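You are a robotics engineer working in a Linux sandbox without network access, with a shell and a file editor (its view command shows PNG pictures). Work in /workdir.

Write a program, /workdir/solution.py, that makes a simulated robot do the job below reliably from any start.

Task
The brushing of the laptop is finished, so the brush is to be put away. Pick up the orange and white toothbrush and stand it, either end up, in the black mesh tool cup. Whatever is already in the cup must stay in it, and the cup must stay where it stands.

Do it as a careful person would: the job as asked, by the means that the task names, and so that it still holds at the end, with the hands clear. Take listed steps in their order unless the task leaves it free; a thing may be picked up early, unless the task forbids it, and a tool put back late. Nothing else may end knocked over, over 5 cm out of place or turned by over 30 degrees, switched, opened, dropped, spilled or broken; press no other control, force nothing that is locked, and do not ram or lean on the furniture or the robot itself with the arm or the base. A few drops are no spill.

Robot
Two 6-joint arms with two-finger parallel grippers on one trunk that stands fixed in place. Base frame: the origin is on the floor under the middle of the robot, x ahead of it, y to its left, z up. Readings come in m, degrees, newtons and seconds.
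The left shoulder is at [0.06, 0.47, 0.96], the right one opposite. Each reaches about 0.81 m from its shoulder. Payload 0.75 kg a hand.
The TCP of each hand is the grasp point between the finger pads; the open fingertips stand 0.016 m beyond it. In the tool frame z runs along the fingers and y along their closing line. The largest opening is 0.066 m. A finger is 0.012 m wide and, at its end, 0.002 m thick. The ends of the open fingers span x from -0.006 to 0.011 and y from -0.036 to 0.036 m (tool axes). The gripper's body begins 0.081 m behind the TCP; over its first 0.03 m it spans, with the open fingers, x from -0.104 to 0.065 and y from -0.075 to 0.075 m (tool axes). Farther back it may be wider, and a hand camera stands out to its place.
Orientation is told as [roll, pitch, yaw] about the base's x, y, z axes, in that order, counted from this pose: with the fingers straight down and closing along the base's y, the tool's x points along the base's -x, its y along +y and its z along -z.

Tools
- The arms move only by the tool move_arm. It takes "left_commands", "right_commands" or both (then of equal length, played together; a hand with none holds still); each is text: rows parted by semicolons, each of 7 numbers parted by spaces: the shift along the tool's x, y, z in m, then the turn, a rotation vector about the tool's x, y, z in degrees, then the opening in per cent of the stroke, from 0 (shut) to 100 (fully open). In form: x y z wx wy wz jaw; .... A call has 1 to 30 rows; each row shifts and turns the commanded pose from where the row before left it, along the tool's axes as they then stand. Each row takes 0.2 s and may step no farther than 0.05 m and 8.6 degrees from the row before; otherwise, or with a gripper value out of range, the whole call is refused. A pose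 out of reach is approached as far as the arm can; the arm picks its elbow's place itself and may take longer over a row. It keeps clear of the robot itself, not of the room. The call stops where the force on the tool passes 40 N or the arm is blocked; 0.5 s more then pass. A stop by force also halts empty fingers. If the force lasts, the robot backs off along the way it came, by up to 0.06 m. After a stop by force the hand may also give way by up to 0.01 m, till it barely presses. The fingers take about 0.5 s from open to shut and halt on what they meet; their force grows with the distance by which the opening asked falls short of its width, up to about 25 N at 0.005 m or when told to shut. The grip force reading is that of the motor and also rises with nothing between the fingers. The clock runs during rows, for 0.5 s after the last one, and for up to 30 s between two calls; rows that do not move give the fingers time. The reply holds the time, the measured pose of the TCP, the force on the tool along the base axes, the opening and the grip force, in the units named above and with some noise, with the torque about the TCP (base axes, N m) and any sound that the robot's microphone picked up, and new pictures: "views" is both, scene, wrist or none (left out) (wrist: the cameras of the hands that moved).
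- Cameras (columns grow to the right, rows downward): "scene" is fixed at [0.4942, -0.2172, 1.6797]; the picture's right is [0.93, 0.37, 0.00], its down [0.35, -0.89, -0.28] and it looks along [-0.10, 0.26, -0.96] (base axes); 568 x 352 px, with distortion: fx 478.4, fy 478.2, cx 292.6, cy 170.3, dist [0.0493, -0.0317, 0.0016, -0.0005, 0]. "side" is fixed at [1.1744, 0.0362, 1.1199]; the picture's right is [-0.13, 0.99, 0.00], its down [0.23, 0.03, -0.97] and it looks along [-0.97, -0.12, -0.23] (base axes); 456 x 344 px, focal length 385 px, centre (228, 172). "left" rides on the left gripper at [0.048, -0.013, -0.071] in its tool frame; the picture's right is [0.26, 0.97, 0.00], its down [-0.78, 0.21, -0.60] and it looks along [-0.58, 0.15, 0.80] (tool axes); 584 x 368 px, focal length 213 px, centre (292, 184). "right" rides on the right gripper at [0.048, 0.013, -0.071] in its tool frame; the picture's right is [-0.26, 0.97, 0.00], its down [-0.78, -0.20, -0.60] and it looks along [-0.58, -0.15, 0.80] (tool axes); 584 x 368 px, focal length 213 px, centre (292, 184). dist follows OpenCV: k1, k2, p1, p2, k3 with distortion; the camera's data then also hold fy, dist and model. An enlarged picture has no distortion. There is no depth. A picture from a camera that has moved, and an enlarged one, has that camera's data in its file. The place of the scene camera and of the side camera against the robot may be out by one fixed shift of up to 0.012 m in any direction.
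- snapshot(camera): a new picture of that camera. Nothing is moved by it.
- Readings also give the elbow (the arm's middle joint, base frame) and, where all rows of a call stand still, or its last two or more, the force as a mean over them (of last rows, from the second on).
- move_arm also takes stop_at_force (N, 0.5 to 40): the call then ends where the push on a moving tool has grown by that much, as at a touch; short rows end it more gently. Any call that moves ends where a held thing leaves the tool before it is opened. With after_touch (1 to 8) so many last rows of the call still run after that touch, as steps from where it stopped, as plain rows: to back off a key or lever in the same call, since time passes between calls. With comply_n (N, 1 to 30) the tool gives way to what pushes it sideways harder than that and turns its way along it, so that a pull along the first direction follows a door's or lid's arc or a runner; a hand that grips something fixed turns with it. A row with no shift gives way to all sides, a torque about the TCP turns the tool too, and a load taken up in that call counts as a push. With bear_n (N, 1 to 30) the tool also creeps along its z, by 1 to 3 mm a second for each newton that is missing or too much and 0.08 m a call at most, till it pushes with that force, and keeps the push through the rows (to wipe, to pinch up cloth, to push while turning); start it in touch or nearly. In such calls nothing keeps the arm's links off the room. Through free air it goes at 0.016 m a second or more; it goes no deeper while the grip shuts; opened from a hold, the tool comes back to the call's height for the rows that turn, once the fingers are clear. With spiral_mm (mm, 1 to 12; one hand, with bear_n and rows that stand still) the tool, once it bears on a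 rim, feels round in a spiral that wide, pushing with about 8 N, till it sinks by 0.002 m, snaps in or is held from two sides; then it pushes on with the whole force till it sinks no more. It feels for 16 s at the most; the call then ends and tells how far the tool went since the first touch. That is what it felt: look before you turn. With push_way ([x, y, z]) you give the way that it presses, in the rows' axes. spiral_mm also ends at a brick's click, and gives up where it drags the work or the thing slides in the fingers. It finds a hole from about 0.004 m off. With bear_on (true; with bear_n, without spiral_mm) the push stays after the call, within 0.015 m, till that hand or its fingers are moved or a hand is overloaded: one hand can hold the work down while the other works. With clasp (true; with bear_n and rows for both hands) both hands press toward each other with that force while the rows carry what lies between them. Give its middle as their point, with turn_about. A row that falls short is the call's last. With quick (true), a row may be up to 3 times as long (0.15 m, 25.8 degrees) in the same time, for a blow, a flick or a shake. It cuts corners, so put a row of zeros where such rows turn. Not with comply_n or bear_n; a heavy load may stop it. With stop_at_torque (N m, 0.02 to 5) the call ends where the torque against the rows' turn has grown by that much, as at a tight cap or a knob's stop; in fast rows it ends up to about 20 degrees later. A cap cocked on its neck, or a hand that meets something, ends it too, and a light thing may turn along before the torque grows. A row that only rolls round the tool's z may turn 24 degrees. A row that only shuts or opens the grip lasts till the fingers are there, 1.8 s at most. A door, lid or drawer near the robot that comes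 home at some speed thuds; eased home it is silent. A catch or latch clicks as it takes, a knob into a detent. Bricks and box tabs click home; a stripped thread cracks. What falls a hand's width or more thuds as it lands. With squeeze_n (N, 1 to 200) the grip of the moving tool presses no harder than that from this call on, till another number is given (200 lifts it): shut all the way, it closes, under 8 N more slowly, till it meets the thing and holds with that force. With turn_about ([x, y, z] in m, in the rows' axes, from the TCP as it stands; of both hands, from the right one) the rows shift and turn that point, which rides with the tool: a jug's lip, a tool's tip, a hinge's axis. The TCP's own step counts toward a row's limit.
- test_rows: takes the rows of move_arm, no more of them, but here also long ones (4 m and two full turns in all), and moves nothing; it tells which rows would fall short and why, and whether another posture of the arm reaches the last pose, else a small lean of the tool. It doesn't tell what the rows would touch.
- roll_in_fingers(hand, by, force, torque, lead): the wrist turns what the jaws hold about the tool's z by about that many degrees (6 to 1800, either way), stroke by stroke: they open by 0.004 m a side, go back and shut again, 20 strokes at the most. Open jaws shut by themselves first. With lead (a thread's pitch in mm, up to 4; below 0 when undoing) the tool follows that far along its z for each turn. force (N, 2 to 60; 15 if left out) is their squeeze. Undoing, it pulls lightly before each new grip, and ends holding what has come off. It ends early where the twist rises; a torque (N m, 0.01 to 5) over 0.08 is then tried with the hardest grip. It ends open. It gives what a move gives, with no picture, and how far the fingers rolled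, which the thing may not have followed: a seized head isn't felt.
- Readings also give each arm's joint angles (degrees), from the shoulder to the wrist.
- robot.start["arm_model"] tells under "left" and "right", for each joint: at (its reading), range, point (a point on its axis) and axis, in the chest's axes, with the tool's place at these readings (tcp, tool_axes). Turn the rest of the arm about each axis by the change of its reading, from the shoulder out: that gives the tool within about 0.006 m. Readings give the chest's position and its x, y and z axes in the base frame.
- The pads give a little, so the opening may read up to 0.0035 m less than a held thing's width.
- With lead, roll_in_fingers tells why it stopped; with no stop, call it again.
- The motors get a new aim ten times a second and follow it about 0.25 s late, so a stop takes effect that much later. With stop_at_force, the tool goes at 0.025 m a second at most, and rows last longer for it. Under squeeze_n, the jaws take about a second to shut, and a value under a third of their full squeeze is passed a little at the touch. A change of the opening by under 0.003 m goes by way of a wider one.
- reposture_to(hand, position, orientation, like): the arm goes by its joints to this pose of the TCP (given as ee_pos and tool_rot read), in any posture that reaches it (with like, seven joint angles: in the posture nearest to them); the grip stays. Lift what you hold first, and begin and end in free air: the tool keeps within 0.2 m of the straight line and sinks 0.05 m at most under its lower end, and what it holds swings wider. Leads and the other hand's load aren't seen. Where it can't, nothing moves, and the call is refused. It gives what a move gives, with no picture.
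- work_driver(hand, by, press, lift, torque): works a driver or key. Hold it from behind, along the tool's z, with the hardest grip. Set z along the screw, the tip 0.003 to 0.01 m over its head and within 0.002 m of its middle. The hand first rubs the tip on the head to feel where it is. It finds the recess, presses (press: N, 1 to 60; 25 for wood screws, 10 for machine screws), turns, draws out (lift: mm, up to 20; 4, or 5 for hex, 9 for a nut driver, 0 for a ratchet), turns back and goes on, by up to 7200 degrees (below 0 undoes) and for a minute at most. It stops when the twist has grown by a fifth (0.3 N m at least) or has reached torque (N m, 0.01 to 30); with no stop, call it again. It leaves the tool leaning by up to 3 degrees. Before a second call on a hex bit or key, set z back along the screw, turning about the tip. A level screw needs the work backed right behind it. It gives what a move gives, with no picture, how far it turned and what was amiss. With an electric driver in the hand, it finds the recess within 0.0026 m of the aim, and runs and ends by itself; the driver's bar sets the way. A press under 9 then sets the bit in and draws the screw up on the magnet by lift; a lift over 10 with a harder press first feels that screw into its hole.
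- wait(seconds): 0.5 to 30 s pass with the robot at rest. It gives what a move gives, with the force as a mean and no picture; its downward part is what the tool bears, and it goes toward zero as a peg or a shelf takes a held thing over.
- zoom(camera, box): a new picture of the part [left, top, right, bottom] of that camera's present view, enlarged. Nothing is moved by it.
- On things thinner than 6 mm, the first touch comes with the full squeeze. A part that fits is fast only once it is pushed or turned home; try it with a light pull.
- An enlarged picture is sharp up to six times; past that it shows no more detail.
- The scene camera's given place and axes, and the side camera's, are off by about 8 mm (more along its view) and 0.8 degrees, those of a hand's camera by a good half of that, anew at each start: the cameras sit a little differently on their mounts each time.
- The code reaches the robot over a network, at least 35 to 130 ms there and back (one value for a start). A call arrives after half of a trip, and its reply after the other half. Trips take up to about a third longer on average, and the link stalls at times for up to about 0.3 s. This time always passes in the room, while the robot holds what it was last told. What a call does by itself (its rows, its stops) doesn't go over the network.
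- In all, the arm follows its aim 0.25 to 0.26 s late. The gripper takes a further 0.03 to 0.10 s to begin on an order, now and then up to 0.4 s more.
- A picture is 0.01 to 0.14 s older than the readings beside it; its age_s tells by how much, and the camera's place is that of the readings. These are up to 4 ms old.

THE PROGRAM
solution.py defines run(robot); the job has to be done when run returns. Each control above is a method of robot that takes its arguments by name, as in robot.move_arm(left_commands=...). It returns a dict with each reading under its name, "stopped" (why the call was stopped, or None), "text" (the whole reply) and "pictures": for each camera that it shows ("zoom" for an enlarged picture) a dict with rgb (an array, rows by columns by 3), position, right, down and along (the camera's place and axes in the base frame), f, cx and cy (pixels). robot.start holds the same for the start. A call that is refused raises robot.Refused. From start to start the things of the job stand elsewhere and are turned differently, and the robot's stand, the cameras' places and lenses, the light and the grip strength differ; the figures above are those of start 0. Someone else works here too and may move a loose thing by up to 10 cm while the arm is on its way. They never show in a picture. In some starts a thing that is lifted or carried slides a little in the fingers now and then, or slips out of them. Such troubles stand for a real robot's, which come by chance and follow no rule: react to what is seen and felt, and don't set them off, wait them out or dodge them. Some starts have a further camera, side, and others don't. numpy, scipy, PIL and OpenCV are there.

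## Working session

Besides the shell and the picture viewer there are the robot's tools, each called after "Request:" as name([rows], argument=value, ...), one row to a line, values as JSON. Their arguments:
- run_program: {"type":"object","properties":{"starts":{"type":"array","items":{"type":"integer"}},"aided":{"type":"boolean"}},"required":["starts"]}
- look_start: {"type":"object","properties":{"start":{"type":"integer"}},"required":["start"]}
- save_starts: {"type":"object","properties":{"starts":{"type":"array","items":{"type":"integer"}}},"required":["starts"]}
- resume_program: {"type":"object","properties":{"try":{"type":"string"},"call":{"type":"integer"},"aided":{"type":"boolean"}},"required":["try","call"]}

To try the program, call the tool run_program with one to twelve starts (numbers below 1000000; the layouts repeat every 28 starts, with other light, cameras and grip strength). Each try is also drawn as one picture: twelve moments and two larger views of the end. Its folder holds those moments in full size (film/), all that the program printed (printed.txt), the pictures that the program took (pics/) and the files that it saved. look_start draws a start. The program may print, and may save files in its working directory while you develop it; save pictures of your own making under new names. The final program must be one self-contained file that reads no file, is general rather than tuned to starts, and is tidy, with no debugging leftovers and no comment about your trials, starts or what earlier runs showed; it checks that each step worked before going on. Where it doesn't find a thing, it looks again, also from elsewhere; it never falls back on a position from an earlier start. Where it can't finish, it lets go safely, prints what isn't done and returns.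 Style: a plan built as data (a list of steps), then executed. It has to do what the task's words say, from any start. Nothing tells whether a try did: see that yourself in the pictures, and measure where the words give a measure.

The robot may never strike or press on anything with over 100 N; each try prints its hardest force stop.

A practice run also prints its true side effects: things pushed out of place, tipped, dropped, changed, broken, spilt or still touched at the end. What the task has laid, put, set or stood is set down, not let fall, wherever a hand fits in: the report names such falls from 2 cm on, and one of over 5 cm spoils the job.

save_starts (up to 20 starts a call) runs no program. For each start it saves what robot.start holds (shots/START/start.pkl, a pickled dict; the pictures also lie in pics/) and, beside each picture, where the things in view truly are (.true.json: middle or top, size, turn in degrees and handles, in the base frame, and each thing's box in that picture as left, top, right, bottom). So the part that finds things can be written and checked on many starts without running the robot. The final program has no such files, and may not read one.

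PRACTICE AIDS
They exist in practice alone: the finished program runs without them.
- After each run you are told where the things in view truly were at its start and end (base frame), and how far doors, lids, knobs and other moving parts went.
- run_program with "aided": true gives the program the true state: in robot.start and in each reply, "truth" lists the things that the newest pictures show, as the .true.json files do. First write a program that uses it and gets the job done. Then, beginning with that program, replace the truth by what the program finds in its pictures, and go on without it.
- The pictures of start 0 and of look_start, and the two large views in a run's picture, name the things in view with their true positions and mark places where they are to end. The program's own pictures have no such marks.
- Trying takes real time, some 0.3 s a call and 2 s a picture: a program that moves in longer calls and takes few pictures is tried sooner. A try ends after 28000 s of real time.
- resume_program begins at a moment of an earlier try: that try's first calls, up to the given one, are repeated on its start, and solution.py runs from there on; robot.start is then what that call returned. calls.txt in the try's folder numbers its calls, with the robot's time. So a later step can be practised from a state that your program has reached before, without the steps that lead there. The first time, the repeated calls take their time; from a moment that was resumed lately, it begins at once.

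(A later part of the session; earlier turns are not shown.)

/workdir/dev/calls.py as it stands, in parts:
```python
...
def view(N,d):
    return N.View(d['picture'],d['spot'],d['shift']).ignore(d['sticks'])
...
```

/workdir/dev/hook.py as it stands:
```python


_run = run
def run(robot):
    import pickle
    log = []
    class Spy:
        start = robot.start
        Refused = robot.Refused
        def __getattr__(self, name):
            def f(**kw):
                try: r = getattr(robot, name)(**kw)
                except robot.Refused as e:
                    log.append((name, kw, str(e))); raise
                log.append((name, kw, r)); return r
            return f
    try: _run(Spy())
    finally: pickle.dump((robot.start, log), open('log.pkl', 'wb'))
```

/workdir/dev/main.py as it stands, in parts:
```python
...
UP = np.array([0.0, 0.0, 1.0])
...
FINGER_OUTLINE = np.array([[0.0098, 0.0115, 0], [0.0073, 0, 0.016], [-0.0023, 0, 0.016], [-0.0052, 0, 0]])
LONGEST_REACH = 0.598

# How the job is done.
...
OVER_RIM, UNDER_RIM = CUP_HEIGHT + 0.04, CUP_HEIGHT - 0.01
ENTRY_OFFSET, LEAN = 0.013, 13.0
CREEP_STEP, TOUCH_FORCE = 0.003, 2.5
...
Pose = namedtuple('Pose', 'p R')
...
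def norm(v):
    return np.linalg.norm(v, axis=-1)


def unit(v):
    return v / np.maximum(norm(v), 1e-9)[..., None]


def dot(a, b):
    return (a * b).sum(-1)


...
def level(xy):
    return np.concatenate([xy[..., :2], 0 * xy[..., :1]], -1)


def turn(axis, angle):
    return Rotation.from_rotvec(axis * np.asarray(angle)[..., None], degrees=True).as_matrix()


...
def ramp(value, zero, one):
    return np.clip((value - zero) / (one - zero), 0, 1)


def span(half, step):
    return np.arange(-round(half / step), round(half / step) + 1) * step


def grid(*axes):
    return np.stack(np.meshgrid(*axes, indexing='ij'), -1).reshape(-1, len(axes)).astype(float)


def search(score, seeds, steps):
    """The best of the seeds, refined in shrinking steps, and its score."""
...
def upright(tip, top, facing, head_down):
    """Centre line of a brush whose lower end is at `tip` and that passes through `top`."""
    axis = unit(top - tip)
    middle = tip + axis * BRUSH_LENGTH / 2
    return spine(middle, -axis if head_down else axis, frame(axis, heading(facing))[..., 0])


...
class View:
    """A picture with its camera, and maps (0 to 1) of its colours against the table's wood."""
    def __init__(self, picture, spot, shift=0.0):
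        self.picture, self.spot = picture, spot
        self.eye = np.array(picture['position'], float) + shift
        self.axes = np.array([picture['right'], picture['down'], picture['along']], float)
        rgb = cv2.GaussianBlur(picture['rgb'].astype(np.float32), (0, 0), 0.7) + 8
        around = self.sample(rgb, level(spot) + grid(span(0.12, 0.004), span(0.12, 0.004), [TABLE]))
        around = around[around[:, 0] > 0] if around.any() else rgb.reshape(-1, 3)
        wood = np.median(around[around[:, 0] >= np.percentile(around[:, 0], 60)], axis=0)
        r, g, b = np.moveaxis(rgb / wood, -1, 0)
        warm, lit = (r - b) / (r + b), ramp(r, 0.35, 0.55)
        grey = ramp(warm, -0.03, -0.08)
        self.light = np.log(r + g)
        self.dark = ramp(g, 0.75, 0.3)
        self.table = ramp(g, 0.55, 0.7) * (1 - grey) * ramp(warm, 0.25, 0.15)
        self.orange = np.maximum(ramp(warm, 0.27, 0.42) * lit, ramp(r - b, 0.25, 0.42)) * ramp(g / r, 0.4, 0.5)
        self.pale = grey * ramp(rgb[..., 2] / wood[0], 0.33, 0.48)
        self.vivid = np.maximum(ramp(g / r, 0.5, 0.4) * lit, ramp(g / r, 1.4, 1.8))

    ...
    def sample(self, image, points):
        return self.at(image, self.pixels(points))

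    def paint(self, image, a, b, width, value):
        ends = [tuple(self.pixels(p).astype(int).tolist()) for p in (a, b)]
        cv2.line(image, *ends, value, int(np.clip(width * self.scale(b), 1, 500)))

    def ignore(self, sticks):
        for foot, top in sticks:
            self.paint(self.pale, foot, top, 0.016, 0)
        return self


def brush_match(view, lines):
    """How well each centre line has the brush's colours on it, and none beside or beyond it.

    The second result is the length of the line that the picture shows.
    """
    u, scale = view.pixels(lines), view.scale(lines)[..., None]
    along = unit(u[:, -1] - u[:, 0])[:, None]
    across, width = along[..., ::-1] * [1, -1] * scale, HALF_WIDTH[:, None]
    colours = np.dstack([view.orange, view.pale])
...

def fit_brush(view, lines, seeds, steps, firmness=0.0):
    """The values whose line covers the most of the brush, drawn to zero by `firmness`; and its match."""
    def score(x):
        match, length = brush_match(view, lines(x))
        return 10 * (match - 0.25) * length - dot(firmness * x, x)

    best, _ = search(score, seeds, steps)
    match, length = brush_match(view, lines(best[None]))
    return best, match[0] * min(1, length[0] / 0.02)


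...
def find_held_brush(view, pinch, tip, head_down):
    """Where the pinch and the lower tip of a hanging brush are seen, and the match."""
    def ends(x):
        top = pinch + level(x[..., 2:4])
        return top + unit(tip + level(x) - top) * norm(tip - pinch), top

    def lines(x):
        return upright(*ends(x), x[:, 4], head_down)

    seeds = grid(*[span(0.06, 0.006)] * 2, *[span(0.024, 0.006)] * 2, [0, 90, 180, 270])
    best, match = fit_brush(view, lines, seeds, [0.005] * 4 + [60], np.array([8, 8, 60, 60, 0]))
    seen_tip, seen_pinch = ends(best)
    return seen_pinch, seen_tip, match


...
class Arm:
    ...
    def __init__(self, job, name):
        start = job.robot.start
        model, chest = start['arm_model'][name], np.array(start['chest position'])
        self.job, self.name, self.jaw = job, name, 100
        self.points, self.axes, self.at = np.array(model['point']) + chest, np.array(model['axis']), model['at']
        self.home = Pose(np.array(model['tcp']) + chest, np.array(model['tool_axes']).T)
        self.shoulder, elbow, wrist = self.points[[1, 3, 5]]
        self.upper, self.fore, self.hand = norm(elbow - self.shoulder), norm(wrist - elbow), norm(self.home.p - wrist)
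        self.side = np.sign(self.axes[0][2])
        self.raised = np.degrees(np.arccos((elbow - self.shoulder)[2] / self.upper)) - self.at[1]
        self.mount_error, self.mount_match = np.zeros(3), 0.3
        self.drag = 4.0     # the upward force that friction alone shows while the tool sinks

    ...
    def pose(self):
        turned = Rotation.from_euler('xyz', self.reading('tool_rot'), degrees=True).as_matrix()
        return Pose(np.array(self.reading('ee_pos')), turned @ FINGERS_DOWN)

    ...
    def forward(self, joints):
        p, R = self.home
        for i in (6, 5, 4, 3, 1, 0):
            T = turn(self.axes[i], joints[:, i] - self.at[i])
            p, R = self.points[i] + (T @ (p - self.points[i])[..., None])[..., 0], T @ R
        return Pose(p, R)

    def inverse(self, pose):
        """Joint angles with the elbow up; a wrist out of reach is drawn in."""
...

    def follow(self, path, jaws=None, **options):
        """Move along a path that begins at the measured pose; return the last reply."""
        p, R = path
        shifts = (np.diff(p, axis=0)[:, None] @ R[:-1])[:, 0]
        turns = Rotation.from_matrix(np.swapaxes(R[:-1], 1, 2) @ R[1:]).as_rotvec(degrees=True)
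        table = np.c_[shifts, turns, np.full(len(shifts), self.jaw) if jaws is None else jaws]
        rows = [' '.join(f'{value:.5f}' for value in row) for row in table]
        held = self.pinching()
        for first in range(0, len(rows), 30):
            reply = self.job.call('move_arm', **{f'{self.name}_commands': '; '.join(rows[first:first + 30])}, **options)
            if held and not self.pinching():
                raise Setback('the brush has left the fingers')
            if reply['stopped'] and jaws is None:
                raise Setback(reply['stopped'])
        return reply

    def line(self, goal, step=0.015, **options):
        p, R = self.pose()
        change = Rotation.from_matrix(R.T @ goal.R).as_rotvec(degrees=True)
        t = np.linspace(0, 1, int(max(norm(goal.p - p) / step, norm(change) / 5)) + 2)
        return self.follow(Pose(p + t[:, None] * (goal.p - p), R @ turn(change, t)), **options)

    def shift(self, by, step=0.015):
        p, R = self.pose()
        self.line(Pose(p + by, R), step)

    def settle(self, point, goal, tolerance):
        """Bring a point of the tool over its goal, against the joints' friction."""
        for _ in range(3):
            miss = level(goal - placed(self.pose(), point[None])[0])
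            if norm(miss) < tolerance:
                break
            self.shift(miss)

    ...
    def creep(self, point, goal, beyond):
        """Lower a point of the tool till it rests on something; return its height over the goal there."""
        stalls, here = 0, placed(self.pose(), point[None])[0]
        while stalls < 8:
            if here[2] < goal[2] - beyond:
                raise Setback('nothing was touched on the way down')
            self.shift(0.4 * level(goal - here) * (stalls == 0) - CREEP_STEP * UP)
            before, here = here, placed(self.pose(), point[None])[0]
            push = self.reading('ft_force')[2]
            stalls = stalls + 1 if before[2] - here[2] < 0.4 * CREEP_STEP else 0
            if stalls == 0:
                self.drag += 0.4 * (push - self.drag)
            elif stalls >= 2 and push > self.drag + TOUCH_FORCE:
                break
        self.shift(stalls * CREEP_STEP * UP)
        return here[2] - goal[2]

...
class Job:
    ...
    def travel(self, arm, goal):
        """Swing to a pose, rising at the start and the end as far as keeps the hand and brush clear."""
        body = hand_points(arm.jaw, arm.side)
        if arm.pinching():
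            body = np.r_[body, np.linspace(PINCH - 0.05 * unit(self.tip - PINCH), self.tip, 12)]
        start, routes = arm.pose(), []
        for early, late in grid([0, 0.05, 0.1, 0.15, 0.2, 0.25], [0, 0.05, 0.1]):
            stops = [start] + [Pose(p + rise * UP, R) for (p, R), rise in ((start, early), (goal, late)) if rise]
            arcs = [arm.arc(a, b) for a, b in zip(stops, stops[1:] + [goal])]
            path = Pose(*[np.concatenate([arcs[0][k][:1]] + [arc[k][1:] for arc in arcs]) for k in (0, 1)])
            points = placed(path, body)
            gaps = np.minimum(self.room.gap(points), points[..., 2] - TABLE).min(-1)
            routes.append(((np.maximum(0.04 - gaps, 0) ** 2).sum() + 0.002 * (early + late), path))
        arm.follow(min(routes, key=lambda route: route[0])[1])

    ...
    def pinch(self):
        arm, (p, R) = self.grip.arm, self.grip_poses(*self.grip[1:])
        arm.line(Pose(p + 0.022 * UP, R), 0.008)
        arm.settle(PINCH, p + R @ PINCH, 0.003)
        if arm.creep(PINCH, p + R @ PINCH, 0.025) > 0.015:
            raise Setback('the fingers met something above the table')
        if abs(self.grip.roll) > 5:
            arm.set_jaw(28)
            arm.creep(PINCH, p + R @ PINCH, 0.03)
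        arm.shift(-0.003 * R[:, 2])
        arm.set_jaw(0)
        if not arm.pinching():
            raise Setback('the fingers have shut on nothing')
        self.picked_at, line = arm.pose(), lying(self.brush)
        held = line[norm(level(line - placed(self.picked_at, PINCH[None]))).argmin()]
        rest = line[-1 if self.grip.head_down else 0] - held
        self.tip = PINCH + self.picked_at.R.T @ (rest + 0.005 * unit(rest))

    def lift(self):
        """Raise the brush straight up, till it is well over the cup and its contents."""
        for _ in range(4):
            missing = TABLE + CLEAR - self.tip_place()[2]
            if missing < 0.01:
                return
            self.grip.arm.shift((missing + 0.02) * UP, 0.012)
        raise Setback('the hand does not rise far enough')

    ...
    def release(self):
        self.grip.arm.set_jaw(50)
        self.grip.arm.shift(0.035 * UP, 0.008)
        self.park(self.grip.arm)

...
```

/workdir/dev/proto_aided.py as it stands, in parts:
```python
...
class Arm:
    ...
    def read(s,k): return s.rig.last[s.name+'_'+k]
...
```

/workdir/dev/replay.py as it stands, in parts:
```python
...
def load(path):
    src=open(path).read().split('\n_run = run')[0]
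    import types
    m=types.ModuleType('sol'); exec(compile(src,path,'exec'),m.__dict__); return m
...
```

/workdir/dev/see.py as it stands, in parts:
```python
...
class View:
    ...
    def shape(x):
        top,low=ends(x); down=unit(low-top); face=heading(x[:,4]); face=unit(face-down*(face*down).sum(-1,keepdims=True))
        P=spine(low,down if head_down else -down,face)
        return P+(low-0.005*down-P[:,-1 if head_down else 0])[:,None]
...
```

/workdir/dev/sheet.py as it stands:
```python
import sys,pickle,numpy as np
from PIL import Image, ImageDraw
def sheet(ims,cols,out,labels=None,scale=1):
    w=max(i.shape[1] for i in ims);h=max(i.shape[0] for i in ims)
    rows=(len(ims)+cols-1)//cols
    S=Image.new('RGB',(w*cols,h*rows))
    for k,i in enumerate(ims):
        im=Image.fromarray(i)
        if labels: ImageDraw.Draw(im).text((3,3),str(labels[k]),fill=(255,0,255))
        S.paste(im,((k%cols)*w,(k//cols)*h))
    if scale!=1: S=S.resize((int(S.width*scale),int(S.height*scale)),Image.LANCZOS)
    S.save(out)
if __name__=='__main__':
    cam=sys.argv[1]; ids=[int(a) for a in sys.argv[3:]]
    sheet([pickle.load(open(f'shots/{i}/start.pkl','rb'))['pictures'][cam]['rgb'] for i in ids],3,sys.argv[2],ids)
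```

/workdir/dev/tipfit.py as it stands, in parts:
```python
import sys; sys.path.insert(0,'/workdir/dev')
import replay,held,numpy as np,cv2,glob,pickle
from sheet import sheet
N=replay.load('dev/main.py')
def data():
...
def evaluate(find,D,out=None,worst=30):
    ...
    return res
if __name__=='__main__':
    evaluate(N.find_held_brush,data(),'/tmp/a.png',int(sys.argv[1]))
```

View /tmp/a.png

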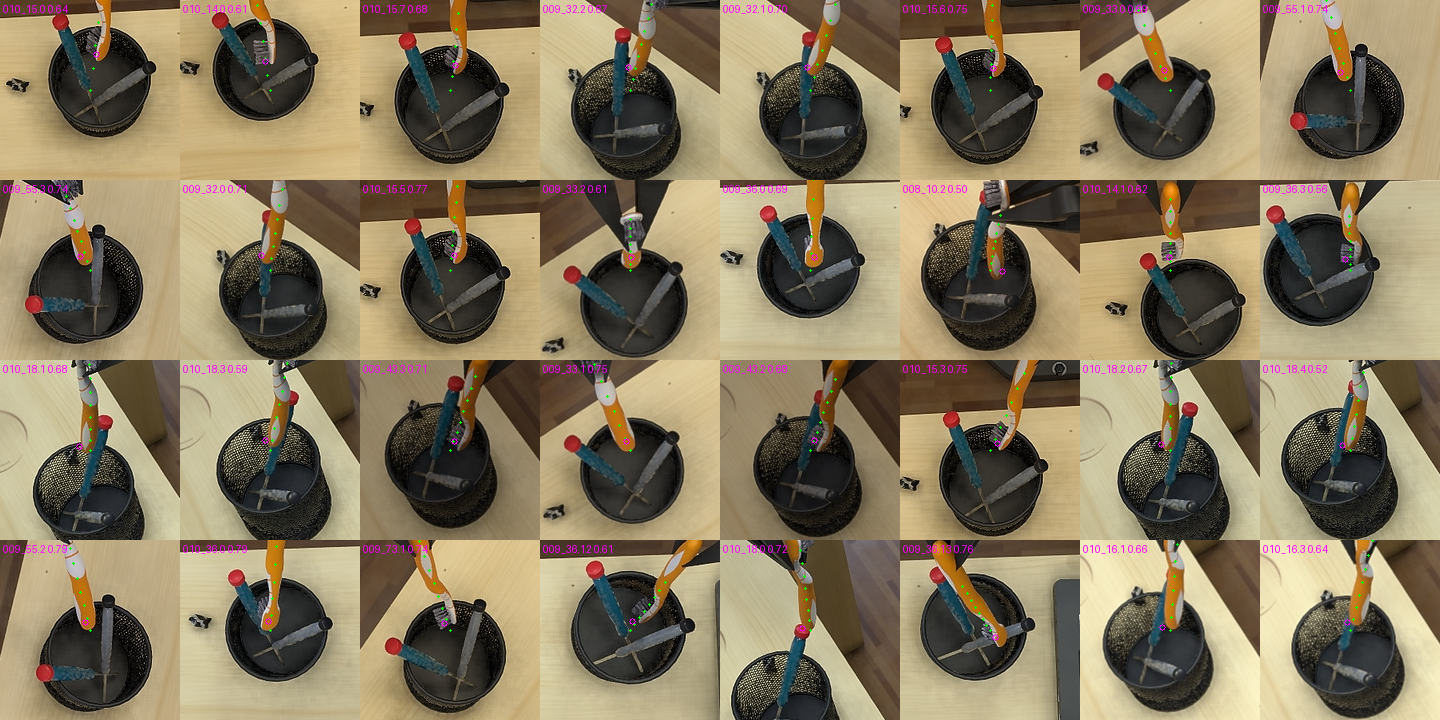

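```bash
cd /workdir && python3 - <<'E'
import sys; sys.path.insert(0,'dev')
from tipfit import *
D={l['name']:l for l in data()}
ims=[];labs=[]
for n in ('010_15.0','010_14.0','010_15.7','009_33.0','009_55.1','009_43.3'):
    l=D[n]; v=N.View(l['picture'],l['spot']).ignore(l['sticks'])
    m=np.dstack([v.orange,v.pale,v.pale])*255
    h,w=m.shape[:2]; sl=np.s_[:,w//2-120:w//2+120]
    ims+= [l['picture']['rgb'][sl],m.astype(np.uint8)[sl]]; labs+=[n,'']
    print(n,'floor rgb',v.sample(l['picture']['rgb'],l['cup'][None]+[[-0.02,0,0]]).round(),'pale',v.sample(v.pale,l['cup'][None]+[[-0.02,0,0]]))
sheet(ims,6,'/tmp/a.png',labs)
E
```

```text
010_15.0 floor rgb [[57. 54. 48.]] pale [0.]
010_14.0 floor rgb [[149. 141. 133.]] pale [1.]
010_15.7 floor rgb [[54. 51. 45.]] pale [0.]
009_33.0 floor rgb [[61. 59. 54.]] pale [0.]
009_55.1 floor rgb [[60. 57. 53.]] pale [0.]
009_43.3 floor rgb [[29. 28. 30.]] pale [0.]
```

View /tmp/a.png

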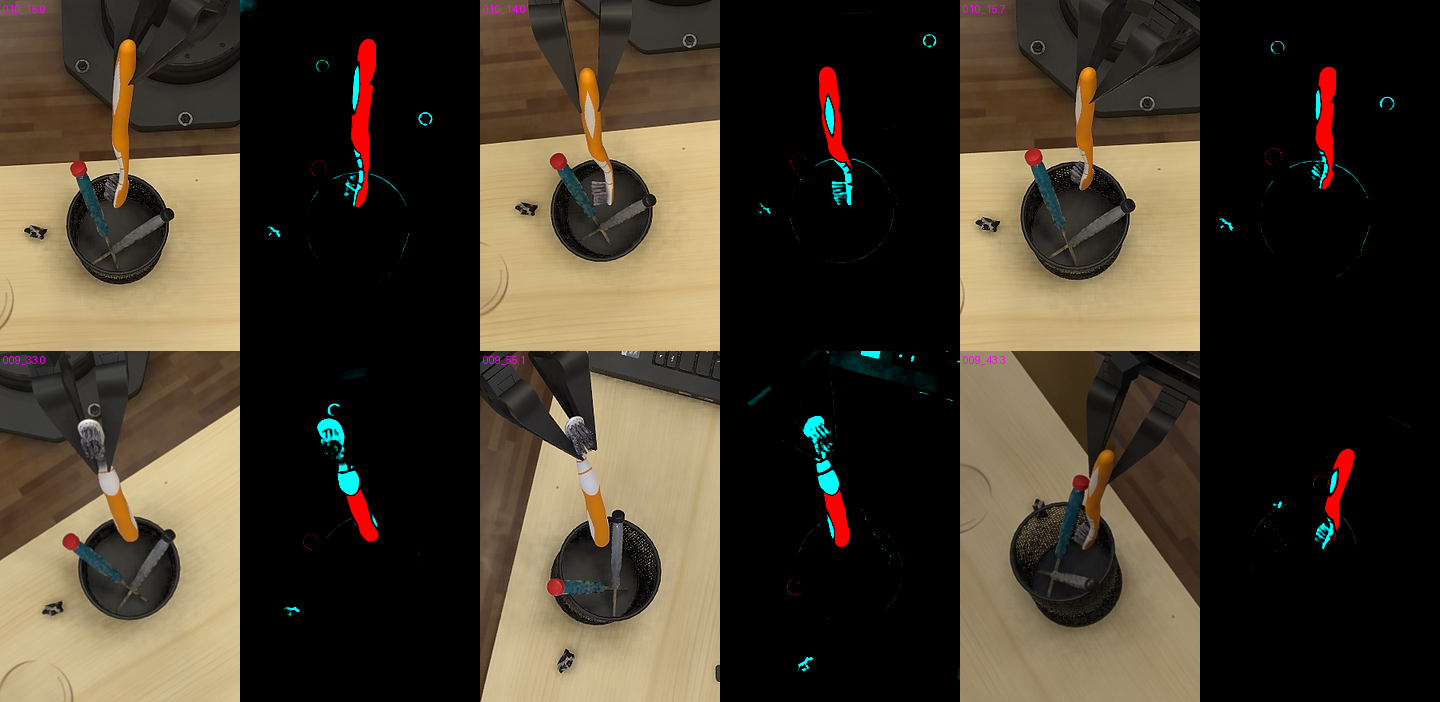

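```bash
cd /workdir && cat > /tmp/var.py <<'E'
import sys; sys.path.insert(0,'/workdir/dev')
from tipfit import *
from multiprocessing import Pool
def make(base,radius_cap,close,pinchfirm=60):
    def find(view,pinch,tip,hd):
        scale=view.scale(tip)
        k=lambda d: cv2.getStructuringElement(cv2.MORPH_ELLIPSE,(int(d*scale)|1,)*2)
        solid=cv2.morphologyEx(np.maximum(view.orange,view.pale).astype(np.float32),cv2.MORPH_CLOSE,k(close))
        solid=cv2.morphologyEx(solid,cv2.MORPH_OPEN,k(0.003))
        def ends(x):
            top = pinch + N.level(x[..., 2:4])
            return top + N.unit(tip + N.level(x) - top) * N.norm(tip - pinch), top
        def lines(x): return N.upright(*ends(x), x[:, 4], hd)
        far=np.minimum(cv2.distanceTransform(np.uint8(solid<0.5),cv2.DIST_L2,5)/scale,0.015)
        firm=np.array([8, 8, pinchfirm, pinchfirm, 0])
        def score(x):
            L=lines(x); match,length=N.brush_match(view,L)
            return 10*(match-base)*length-N.dot(firm*x,x)-radius_cap*view.sample(far,L[:,-1 if hd else 0])
        seeds = N.grid(*[N.span(0.06, 0.006)] * 2, *[N.span(0.024, 0.008)] * 2, [0, 90, 180, 270])
        best,_=N.search(score,seeds,[0.005]*4+[60])
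        st,sp=ends(best)
        return sp,st,N.brush_match(view,lines(best[None]))[0][0]
    return find
D=data()
def job(a):
    import io,contextlib
    b=io.StringIO()
    with contextlib.redirect_stdout(b): evaluate(make(*a),D,'/tmp/v_%s.png'%'_'.join(map(str,a)),24)
    return str(a)+b.getvalue()
if __name__=='__main__':
    cv2.setNumThreads(1)
    with Pool(2) as P:
        for r in P.imap(job,eval(sys.argv[1])): print(r,end='',flush=True)
E
time OMP_NUM_THREADS=1 python3 /tmp/var.py "[(0.45,0,0.004),(0.25,15,0.004),(0.4,15,0.004),(0.35,30,0.004)]"
```

```text
(0.45, 0, 0.004)n 93 80 along mean -0.7 sd 9.8 range -49 15 | across sd 2.9 | >10: 15 | match min 0.54
(0.25, 15, 0.004)n 93 80 along mean 0.7 sd 6.5 range -45 10 | across sd 3.3 | >10: 3 | match min 0.47
(0.4, 15, 0.004)n 93 80 along mean -2.0 sd 9.3 range -45 10 | across sd 3.1 | >10: 10 | match min 0.47
(0.35, 30, 0.004)n 93 80 along mean -1.8 sd 9.3 range -45 10 | across sd 3.2 | >10: 9 | match min 0.47
real	2m36.878s
user	4m33.156s
sys	0m30.595s
```

View /tmp/v_0.25_15_0.004.png

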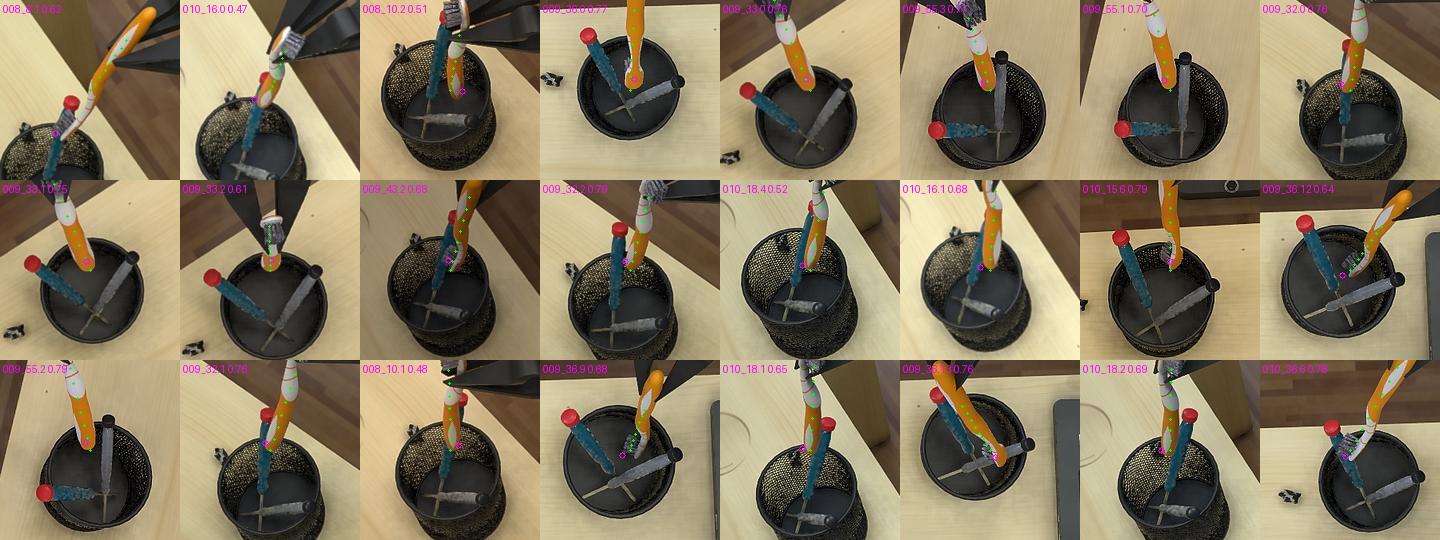

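```bash
cd /workdir && python3 - <<'E'
p='dev/main.py'; s=open(p).read()
def rep(a,b):
    global s
    assert s.count(a)==1,(s.count(a),a)
    s=s.replace(a,b)
rep("""        self.vivid = np""","""        self.white = grey * ramp(r, 0.6, 0.75)
        self.vivid = np""")
rep("""    def ignore(self, sticks):
        for foot, top in sticks:
            self.paint(self.pale, foot, top, 0.016, 0)
        return self
""","""    def ignore(self, sticks):
        \"\"\"Take the cup's tools out of the pale map; white in front of them stays.\"\"\"
        for foot, top in sticks:
            self.paint(self.pale, foot, top, 0.016, 0)
        self.pale = np.maximum(self.pale, self.white)
        return self

    def off_brush(self):
        \"\"\"Map of the distance to the nearest patch in the brush's colours, up to a finger's width.\"\"\"
        scale, solid = self.scale(self.spot), np.uint8(self.orange + self.pale > 0.5)
        for operation, size in ((cv2.MORPH_CLOSE, 0.004), (cv2.MORPH_OPEN, 0.003)):
            solid = cv2.morphologyEx(solid, operation, np.ones((int(size * scale) | 1,) * 2))
        return np.minimum(cv2.distanceTransform(1 - solid, cv2.DIST_L2, 5) / scale, 0.015)
""")
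rep("""def fit_brush(view, lines, seeds, steps, firmness=0.0):
    \"\"\"The values whose line covers the most of the brush, drawn to zero by `firmness`; and its match.\"\"\"
    def score(x):
        match, length = brush_match(view, lines(x))
        return 10 * (match - 0.25) * length - dot(firmness * x, x)
""","""def fit_brush(view, lines, seeds, steps, firmness=0.0, free_end=None):
    \"\"\"The values whose line covers the most of the brush, and its match.

    `firmness` draws the values to zero; the station `free_end` must itself lie on the brush.
    \"\"\"
    astray = None if free_end is None else 15 * view.off_brush()

    def score(x):
        line = lines(x)
        match, length = brush_match(view, line)
        total = 10 * (match - 0.25) * length - dot(firmness * x, x)
        return total if astray is None else total - view.sample(astray, line[:, free_end])
""")
rep("""*[span(0.024, 0.006)] * 2, [0, 90, 180, 270])
    best, match = fit_brush(view, lines, seeds, [0.005] * 4 + [60], np.array([8, 8, 60, 60, 0]))""",
"""*[span(0.024, 0.008)] * 2, [0, 90, 180, 270])
    best, match = fit_brush(view, lines, seeds, [0.005] * 4 + [60], np.array([8, 8, 60, 60, 0]), -int(head_down))""")
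# joint slack
rep("""LONGEST_REACH = 0.598
""","""
# The arm.
LONGEST_REACH = 0.598                   # from the shoulder to the wrist
FRICTION_LAG = np.array([0, 1.1, 0, 0.5, 0, 0, 0])      # how far each joint trails its command
""")
rep("""        self.drag = 4.0 ""","""        self.lag = np.zeros(7)
        self.drag = 4.0 """)
rep("""    def follow(self, path, jaws=None, **options):
        \"\"\"Move along a path that begins at the measured pose; return the last reply.\"\"\"
""","""    def lead(self, path):
        \"\"\"The commands for a path: each joint is led by its lag, taken up anew where it turns back.\"\"\"
        joints = self.inverse(path)
        commands = [joints[0] + self.lag]
        for before, after in zip(joints, joints[1:]):
            lag = np.clip(self.lag + 5 * (after - before), -FRICTION_LAG, FRICTION_LAG)
            if abs(lag - self.lag).max() > 0.5:
                commands.append(before + lag)
            commands.append(after + lag)
            self.lag = lag
        return self.forward(np.array(commands))

    def follow(self, path, jaws=None):
        \"\"\"Command a path, by its steps from row to row; return the last reply.\"\"\"
""")
rep("""rows[first:first + 30])}, **options)""","""rows[first:first + 30])})""")
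rep("""    def line(self, goal, step=0.015, **options):""","""    def line(self, goal, step=0.015):""")
rep("""        return self.follow(Pose(p + t[:, None] * (goal.p - p), R @ turn(change, t)), **options)
""","""        self.follow(self.lead(Pose(p + t[:, None] * (goal.p - p), R @ turn(change, t))))
""")
rep("""    def settle(self, point""","""    def ease_off(self, by):
        \"\"\"Take back a push: the command moves, and friction holds the tool where it is.\"\"\"
        p, R = self.pose()
        self.follow(Pose(np.array([p, p + by]), np.array([R, R])))

    def settle(self, point""")
rep("""        self.shift(stalls * CREEP_STEP * UP)""","""        self.ease_off(stalls * CREEP_STEP * UP)""")
rep("""            if stalls == 0:
                self.drag +=""","""            if stalls == 0 and push > 1.5:
                self.drag +=""")
rep("""        arm.shift(-0.003 * R[:, 2])""","""        arm.ease_off(-0.003 * R[:, 2])""")
rep("""arm.follow(min(routes, key=lambda route: route[0])[1])""","""arm.follow(arm.lead(min(routes, key=lambda route: route[0])[1]))""")
rep("""self.grip.arm.shift((missing + 0.02) * UP, 0.012)""","""self.grip.arm.shift(missing * UP, 0.012)""")
rep("""self.grip.arm.shift(0.035 * UP, 0.008)""","""self.grip.arm.shift(0.01 * UP, 0.005)""")
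open(p,'w').write(s)
E
python3 dev/tipfit.py 16; cat dev/main.py dev/hook.py > solution.py
```

```text
n 93 80 along mean 1.5 sd 3.7 range -11 10 | across sd 3.0 | >10: 1 | match min 0.52
```

View /tmp/a.png

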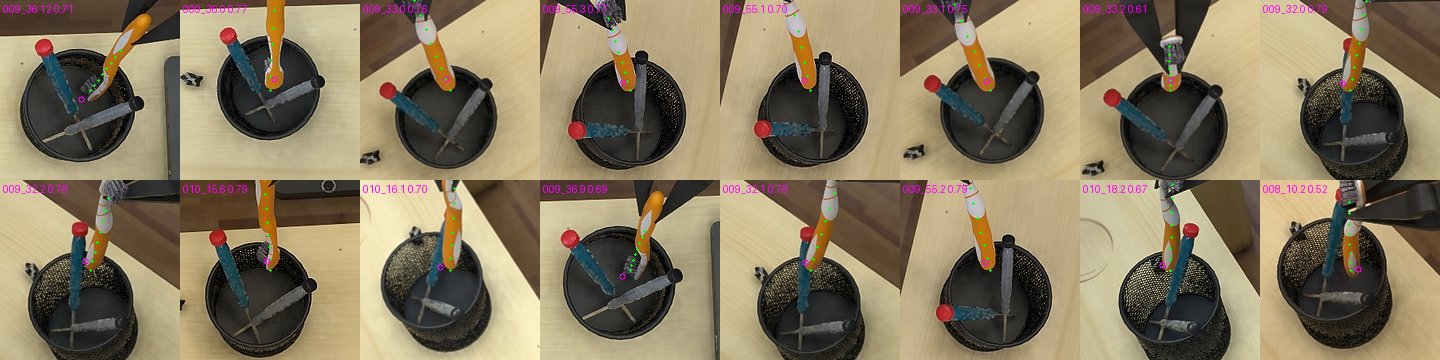

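```bash
cd /workdir && sed -i 's/ENTRY_OFFSET, LEAN = 0.013, 13.0/ENTRY_OFFSET, LEAN = 0.01, 13.0/' dev/main.py && cat dev/main.py dev/hook.py > solution.py && cat > dev/summ.py <<'E'
"""one line per run from the truth in its log"""
import sys,pickle,numpy as np
for run in sys.argv[1:]:
    s,L=pickle.load(open(run+'/log.pkl','rb'))
    th=lambda r,n:next((t for t in r.get('truth',[]) if t['name']==n),None)
    c0=th(s,'mesh tool cup'); cs=[(i+1,th(r,'mesh tool cup')) for i,(n,k,r) in enumerate(L) if isinstance(r,dict) and th(r,'mesh tool cup')]
    ev=[];last=np.array(c0['centre'])
    for i,c in cs:
        d=np.linalg.norm(np.array(c['centre'])-last)
        if d>0.0025 or c['tilt']>1: ev.append((i,round(d*1000),c['tilt'])); last=np.array(c['centre'])
    rel=None;prev=None;dist=[]
    for i,(n,k,r) in enumerate(L):
        if n!='move_arm' or not isinstance(r,dict): continue
        a='left' if 'left_commands' in k else 'right'; b=th(r,'orange toothbrush'); w=r[a+'_grip_width']
        if b and 0.0012<w<0.02: dist.append(round(1000*np.linalg.norm(np.array(b['centre'])-r[a+'_ee_pos'])))
        if prev and prev[0]<0.02 and w>0.02 and prev[1] and b: rel=(round(1000*(prev[1]['foot_top_z'][0]-0.77)),round(1000*(prev[1]['centre'][2]-b['centre'][2])))
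        prev=(w,b)
    print('%-12s'%run[5:],'calls',len(L),'cup events',ev,'release(foot,drop)',rel,'in hand',dist and (dist[0],min(dist),max(dist)),'stops',sum(1 for n,k,r in L if isinstance(r,dict) and r.get('stopped')),open(run+'/printed.txt').read().count('Could'))
E
python3 dev/summ.py runs/010_*
```

```text
010_start14  calls 67 cup events [] release(foot,drop) (2, 14) in hand (66, 58, 66) stops 0 0
010_start15  calls 82 cup events [(55, 6, 3), (56, 3, 0), (65, 3, 0), (70, 3, 0)] release(foot,drop) (1, 11) in hand (60, 60, 67) stops 0 0
010_start16  calls 67 cup events [] release(foot,drop) (2, 2) in hand (55, 42, 61) stops 0 0
010_start17  calls 62 cup events [] release(foot,drop) (2, 14) in hand (77, 74, 77) stops 0 0
010_start18  calls 70 cup events [] release(foot,drop) (1, 3) in hand (59, 49, 59) stops 0 0
010_start36  calls 84 cup events [(41, 6, 5), (42, 0, 5), (43, 7, 11), (44, 0, 11), (45, 14, 0)] release(foot,drop) (2, 10) in hand (61, 61, 73) stops 0 1
```

Request:
run_program(starts=[36,15,19,20], aided=true)

```text
start 36: the program ran to its end; ended at 69 s after 55 calls; force stops 0; side effects: none; picture: runs/011_start36/film.png
truly, at the start (base frame, m): orange toothbrush middle [0.582, 0.047, 0.777], turned 8.0 degrees; mesh tool cup middle [0.58, -0.08, 0.82], turned -90.0 degrees; teal precision screwdriver middle [0.574, -0.096, 0.84], turned -98.0 degrees; grey precision screwdriver middle [0.59, -0.073, 0.83], turned -143.0 degrees; right click key middle [0.54, 0.277, 0.787], slid to -0.0 (shut 0.0, open 0.001); right arrow key middle [0.597, 0.156, 0.787], slid to -0.0 (shut 0.0, open 0.001); down arrow key middle [0.598, 0.176, 0.787], slid to -0.0 (shut 0.0, open 0.001); wad of old tape middle [0.569, -0.161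, 0.775]; left arrow key middle [0.598, 0.196, 0.787], slid to -0.0 (shut 0.0, open 0.001); page down key middle [0.609, 0.155, 0.787], slid to -0.0 (shut 0.0, open 0.001); up arrow key middle [0.61, 0.175, 0.787], slid to -0.0 (shut 0.0, open 0.001); page up key middle [0.61, 0.196, 0.787], slid to -0.0 (shut 0.0, open 0.001); right ctrl key middle [0.608, 0.215, 0.787], slid to -0.0 (shut 0.0, open 0.001); touchpad middle [0.568, 0.296, 0.787], slid to -0.0 (shut 0.0, open 0.001); right shift key middle [0.625, 0.169, 0.787], slid to -0.0 (shut 0.0, open 0.001); menu key middle [0.609, 0.233, 0.787], slid to -0.0 (shut 0.0, open 0.001)
truly, at the end (base frame, m): orange toothbrush middle [0.562, -0.064, 0.857], turned -42.0 degrees; mesh tool cup middle [0.58, -0.08, 0.82], turned -90.0 degrees; right click key middle [0.54, 0.277, 0.787], slid to -0.0 (shut 0.0, open 0.001); touchpad middle [0.568, 0.296, 0.787], slid to -0.0 (shut 0.0, open 0.001); wad of old tape middle [0.55, -0.43, 0.775]; teal precision screwdriver middle [0.574, -0.096, 0.84], turned -98.0 degrees; ink pad middle [0.445, -0.58, 0.76], turned -90.0 degrees; left alt key middle [0.611, 0.347, 0.787], slid to -0.0 (shut 0.0, open 0.001); space key middle [0.61, 0.298, 0.787], slid to -0.0 (shut 0.0, open 0.001); home key middle [0.612, 0.364, 0.787], slid to -0.0 (shut 0.0, open 0.001); fn key middle [0.612, 0.379, 0.787], slid to -0.0 (shut 0.0, open 0.001); left ctrl key middle [0.612, 0.398, 0.787], slid to -0.0 (shut 0.0, open 0.001); right alt key middle [0.609, 0.249, 0.787], slid to -0.0 (shut 0.0, open 0.001); menu key middle [0.609, 0.233, 0.787], slid to -0.0 (shut 0.0, open 0.001)
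truly, parts that move: right click key slides from 0 (shut) to 1 (open) mm: -0 at the start, -0 to -0 on the way, -0 at the end; right arrow key slides from 0 (shut) to 1 (open) mm: -0 at the start, -0 to -0 on the way, -0 at the end; down arrow key slides from 0 (shut) to 1 (open) mm: -0 at the start, -0 to -0 on the way, -0 at the end; left arrow key slides from 0 (shut) to 1 (open) mm: -0 at the start, -0 to -0 on the way, -0 at the end; page down key slides from 0 (shut) to 1 (open) mm: -0 at the start, -0 to -0 on the way, -0 at the end; up arrow key slides from 0 (shut) to 1 (open) mm: -0 at the start, -0 to -0 on the way, -0 at the end; page up key slides from 0 (shut) to 1 (open) mm: -0 at the start, -0 to -0 on the way, -0 at the end; right ctrl key slides from 0 (shut) to 1 (open) mm: -0 at the start, -0 to -0 on the way, -0 at the end
The toothbrush stands in the cup.

start 15: the program ran to its end; ended at 82 s after 61 calls; force stops 0; side effects: none; picture: runs/011_start15/film.png
truly, at the start (base frame, m): orange toothbrush middle [0.588, -0.006, 0.777], turned 14.0 degrees; mesh tool cup middle [0.53, -0.13, 0.82], turned -90.0 degrees; teal precision screwdriver middle [0.524, -0.146, 0.84], turned -98.0 degrees; grey precision screwdriver middle [0.54, -0.123, 0.83], turned -143.0 degrees; wad of old tape middle [0.519, -0.211, 0.775]; right click key middle [0.491, 0.227, 0.787], slid to -0.0 (shut 0.0, open 0.001); right arrow key middle [0.547, 0.105, 0.787], slid to -0.0 (shut 0.0, open 0.001); down arrow key middle [0.548, 0.126, 0.787], slid to -0.0 (shut 0.0, open 0.001); left arrow key middle [0.548, 0.146, 0.787], slid to -0.0 (shut 0.0, open 0.001); page down key middle [0.559, 0.105, 0.787], slid to -0.0 (shut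 0.0, open 0.001); up arrow key middle [0.56, 0.125, 0.787], slid to -0.0 (shut 0.0, open 0.001); page up key middle [0.56, 0.146, 0.787], slid to -0.0 (shut 0.0, open 0.001); right ctrl key middle [0.558, 0.165, 0.787], slid to -0.0 (shut 0.0, open 0.001); touchpad middle [0.518, 0.246, 0.787], slid to -0.0 (shut 0.0, open 0.001); right shift key middle [0.575, 0.119, 0.787], slid to -0.0 (shut 0.0, open 0.001); menu key middle [0.559, 0.183, 0.787], slid to -0.0 (shut 0.0, open 0.001)
truly, at the end (base frame, m): orange toothbrush middle [0.511, -0.117, 0.857], turned -36.0 degrees; mesh tool cup middle [0.53, -0.13, 0.82], turned -90.0 degrees; teal precision screwdriver middle [0.524, -0.146, 0.839], turned -97.0 degrees; right click key middle [0.491, 0.227, 0.787], slid to -0.0 (shut 0.0, open 0.001); touchpad middle [0.518, 0.246, 0.787], slid to -0.0 (shut 0.0, open 0.001); wad of old tape middle [0.5, -0.48, 0.775]; fn key middle [0.562, 0.329, 0.787], slid to -0.0 (shut 0.0, open 0.001); home key middle [0.562, 0.314, 0.787], slid to -0.0 (shut 0.0, open 0.001); left ctrl key middle [0.562, 0.348, 0.787], slid to -0.0 (shut 0.0, open 0.001); left alt key middle [0.561, 0.297, 0.787], slid to -0.0 (shut 0.0, open 0.001); wad of old tape middle [0.519, -0.211, 0.775]; space key middle [0.56, 0.248, 0.787], slid to -0.0 (shut 0.0, open 0.001); grey precision screwdriver middle [0.541, -0.123, 0.83], turned -142.0 degrees; letter z key middle [0.579, 0.319, 0.787], slid to -0.0 (shut 0.0, open 0.001); left shift key middle [0.58, 0.343, 0.787], slid to -0.0 (shut 0.0, open 0.001); letter x key middle [0.579, 0.3, 0.787], slid to -0.0 (shut 0.0, open 0.001)
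truly, parts that move: right click key slides from 0 (shut) to 1 (open) mm: -0 at the start, -0 to -0 on the way, -0 at the end; right arrow key slides from 0 (shut) to 1 (open) mm: -0 at the start, -0 to -0 on the way, -0 at the end; down arrow key slides from 0 (shut) to 1 (open) mm: -0 at the start, -0 to -0 on the way, -0 at the end; left arrow key slides from 0 (shut) to 1 (open) mm: -0 at the start, -0 to -0 on the way, -0 at the end; page down key slides from 0 (shut) to 1 (open) mm: -0 at the start, -0 to -0 on the way, -0 at the end; up arrow key slides from 0 (shut) to 1 (open) mm: -0 at the start, -0 to -0 on the way, -0 at the end; page up key slides from 0 (shut) to 1 (open) mm: -0 at the start, -0 to -0 on the way, -0 at the end; right ctrl key slides from 0 (shut) to 1 (open) mm: -0 at the start, -0 to -0 on the way, -0 at the end
The toothbrush stands in the cup.

start 19: the program ran to its end; ended at 74 s after 54 calls; force stops 0; side effects: none; picture: runs/011_start19/film.png
truly, at the start (base frame, m): orange toothbrush middle [0.587, -0.014, 0.777], turned 11.0 degrees; mesh tool cup middle [0.58, -0.13, 0.82], turned -90.0 degrees; right click key middle [0.54, 0.227, 0.787], slid to -0.0 (shut 0.0, open 0.001); down arrow key middle [0.598, 0.126, 0.787], slid to -0.0 (shut 0.0, open 0.001); touchpad middle [0.568, 0.246, 0.787], slid to -0.0 (shut 0.0, open 0.001); right arrow key middle [0.597, 0.106, 0.787], slid to -0.0 (shut 0.0, open 0.001); left arrow key middle [0.598, 0.146, 0.787], slid to -0.0 (shut 0.0, open 0.001); teal precision screwdriver middle [0.574, -0.146, 0.84], turned -98.0 degrees; up arrow key middle [0.61, 0.125, 0.787], slid to -0.0 (shut 0.0, open 0.001); page down key middle [0.609, 0.105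, 0.787], slid to -0.0 (shut 0.0, open 0.001); page up key middle [0.61, 0.146, 0.787], slid to -0.0 (shut 0.0, open 0.001); right ctrl key middle [0.608, 0.165, 0.787], slid to -0.0 (shut 0.0, open 0.001); menu key middle [0.609, 0.183, 0.787], slid to -0.0 (shut 0.0, open 0.001); right alt key middle [0.609, 0.199, 0.787], slid to -0.0 (shut 0.0, open 0.001); right shift key middle [0.625, 0.119, 0.787], slid to -0.0 (shut 0.0, open 0.001); slash key middle [0.626, 0.153, 0.787], slid to -0.0 (shut 0.0, open 0.001)
truly, at the end (base frame, m): orange toothbrush middle [0.551, -0.113, 0.865], turned -31.0 degrees; mesh tool cup middle [0.58, -0.13, 0.82], turned -90.0 degrees; teal precision screwdriver middle [0.574, -0.146, 0.84], turned -98.0 degrees; right click key middle [0.54, 0.227, 0.787], slid to -0.0 (shut 0.0, open 0.001); touchpad middle [0.568, 0.246, 0.787], slid to -0.0 (shut 0.0, open 0.001); wad of old tape middle [0.569, -0.211, 0.775]; grey precision screwdriver middle [0.591, -0.123, 0.83], turned -142.0 degrees; wad of old tape middle [0.55, -0.48, 0.775]; fn key middle [0.612, 0.329, 0.787], slid to -0.0 (shut 0.0, open 0.001); home key middle [0.612, 0.314, 0.787], slid to -0.0 (shut 0.0, open 0.001); left ctrl key middle [0.612, 0.348, 0.787], slid to -0.0 (shut 0.0, open 0.001); left alt key middle [0.611, 0.297, 0.787], slid to -0.0 (shut 0.0, open 0.001)
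truly, parts that move: right click key slides from 0 (shut) to 1 (open) mm: -0 at the start, -0 to -0 on the way, -0 at the end; down arrow key slides from 0 (shut) to 1 (open) mm: -0 at the start, -0 to -0 on the way, -0 at the end; touchpad slides from 0 (shut) to 1 (open) mm: -0 at the start, -0 to -0 on the way, -0 at the end; right arrow key slides from 0 (shut) to 1 (open) mm: -0 at the start, -0 to -0 on the way, -0 at the end; left arrow key slides from 0 (shut) to 1 (open) mm: -0 at the start, -0 to -0 on the way, -0 at the end; up arrow key slides from 0 (shut) to 1 (open) mm: -0 at the start, -0 to -0 on the way, -0 at the end; page down key slides from 0 (shut) to 1 (open) mm: -0 at the start, -0 to -0 on the way, -0 at the end; page up key slides from 0 (shut) to 1 (open) mm: -0 at the start, -0 to -0 on the way, -0 at the end
The toothbrush stands in the cup.

start 20: the program ran to its end; ended at 80 s after 56 calls; force stops 0; side effects: none; picture: runs/011_start20/film.png
truly, at the start (base frame, m): orange toothbrush middle [0.554, -0.002, 0.777], turned 172.0 degrees; mesh tool cup middle [0.53, -0.13, 0.82], turned -90.0 degrees; teal precision screwdriver middle [0.524, -0.146, 0.84], turned -98.0 degrees; grey precision screwdriver middle [0.54, -0.123, 0.83], turned -143.0 degrees; right click key middle [0.491, 0.227, 0.787], slid to -0.0 (shut 0.0, open 0.001); right arrow key middle [0.547, 0.105, 0.787], slid to -0.0 (shut 0.0, open 0.001); wad of old tape middle [0.519, -0.211, 0.775]; down arrow key middle [0.548, 0.126, 0.787], slid to -0.0 (shut 0.0, open 0.001); left arrow key middle [0.548, 0.146, 0.787], slid to -0.0 (shut 0.0, open 0.001); page down key middle [0.559, 0.105, 0.787], slid to -0.0 (shut 0.0,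 open 0.001); up arrow key middle [0.56, 0.125, 0.787], slid to -0.0 (shut 0.0, open 0.001); page up key middle [0.56, 0.146, 0.787], slid to -0.0 (shut 0.0, open 0.001); right ctrl key middle [0.558, 0.165, 0.787], slid to -0.0 (shut 0.0, open 0.001); touchpad middle [0.518, 0.246, 0.787], slid to -0.0 (shut 0.0, open 0.001); right shift key middle [0.575, 0.119, 0.787], slid to -0.0 (shut 0.0, open 0.001); menu key middle [0.559, 0.183, 0.787], slid to -0.0 (shut 0.0, open 0.001)
truly, at the end (base frame, m): orange toothbrush middle [0.514, -0.113, 0.854], turned 164.0 degrees; mesh tool cup middle [0.53, -0.13, 0.82], turned -90.0 degrees; row of bristles middle [0.468, -0.099, 0.931], turned to 0.0 degrees (shut -55.0, open 55.0); row of bristles middle [0.47, -0.099, 0.929], turned to 0.0 degrees (shut -55.0, open 55.0); row of bristles middle [0.471, -0.1, 0.926], turned to 0.0 degrees (shut -55.0, open 55.0); row of bristles middle [0.473, -0.1, 0.924], turned to 0.0 degrees (shut -55.0, open 55.0); row of bristles middle [0.474, -0.1, 0.921], turned to 0.0 degrees (shut -55.0, open 55.0); row of bristles middle [0.476, -0.101, 0.919], turned to 0.0 degrees (shut -55.0, open 55.0); row of bristles middle [0.478, -0.101, 0.916], turned to 0.0 degrees (shut -55.0, open 55.0); row of bristles middle [0.479, -0.102, 0.914], turned to 0.0 degrees (shut -55.0, open 55.0); row of bristles middle [0.481, -0.102, 0.911], turned to 0.0 degrees (shut -55.0, open 55.0); teal precision screwdriver middle [0.524, -0.146, 0.839], turned -99.0 degrees; right click key middle [0.491, 0.227, 0.787], slid to -0.0 (shut 0.0, open 0.001); touchpad middle [0.518, 0.246, 0.787], slid to -0.0 (shut 0.0, open 0.001); wad of old tape middle [0.5, -0.48, 0.775]; fn key middle [0.562,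 0.329, 0.787], slid to -0.0 (shut 0.0, open 0.001)
truly, parts that move: right click key slides from 0 (shut) to 1 (open) mm: -0 at the start, -0 to -0 on the way, -0 at the end; right arrow key slides from 0 (shut) to 1 (open) mm: -0 at the start, -0 to -0 on the way, -0 at the end; down arrow key slides from 0 (shut) to 1 (open) mm: -0 at the start, -0 to -0 on the way, -0 at the end; left arrow key slides from 0 (shut) to 1 (open) mm: -0 at the start, -0 to -0 on the way, -0 at the end; page down key slides from 0 (shut) to 1 (open) mm: -0 at the start, -0 to -0 on the way, -0 at the end; up arrow key slides from 0 (shut) to 1 (open) mm: -0 at the start, -0 to -0 on the way, -0 at the end; page up key slides from 0 (shut) to 1 (open) mm: -0 at the start, -0 to -0 on the way, -0 at the end; right ctrl key slides from 0 (shut) to 1 (open) mm: -0 at the start, -0 to -0 on the way, -0 at the end
The toothbrush stands in the cup.
```

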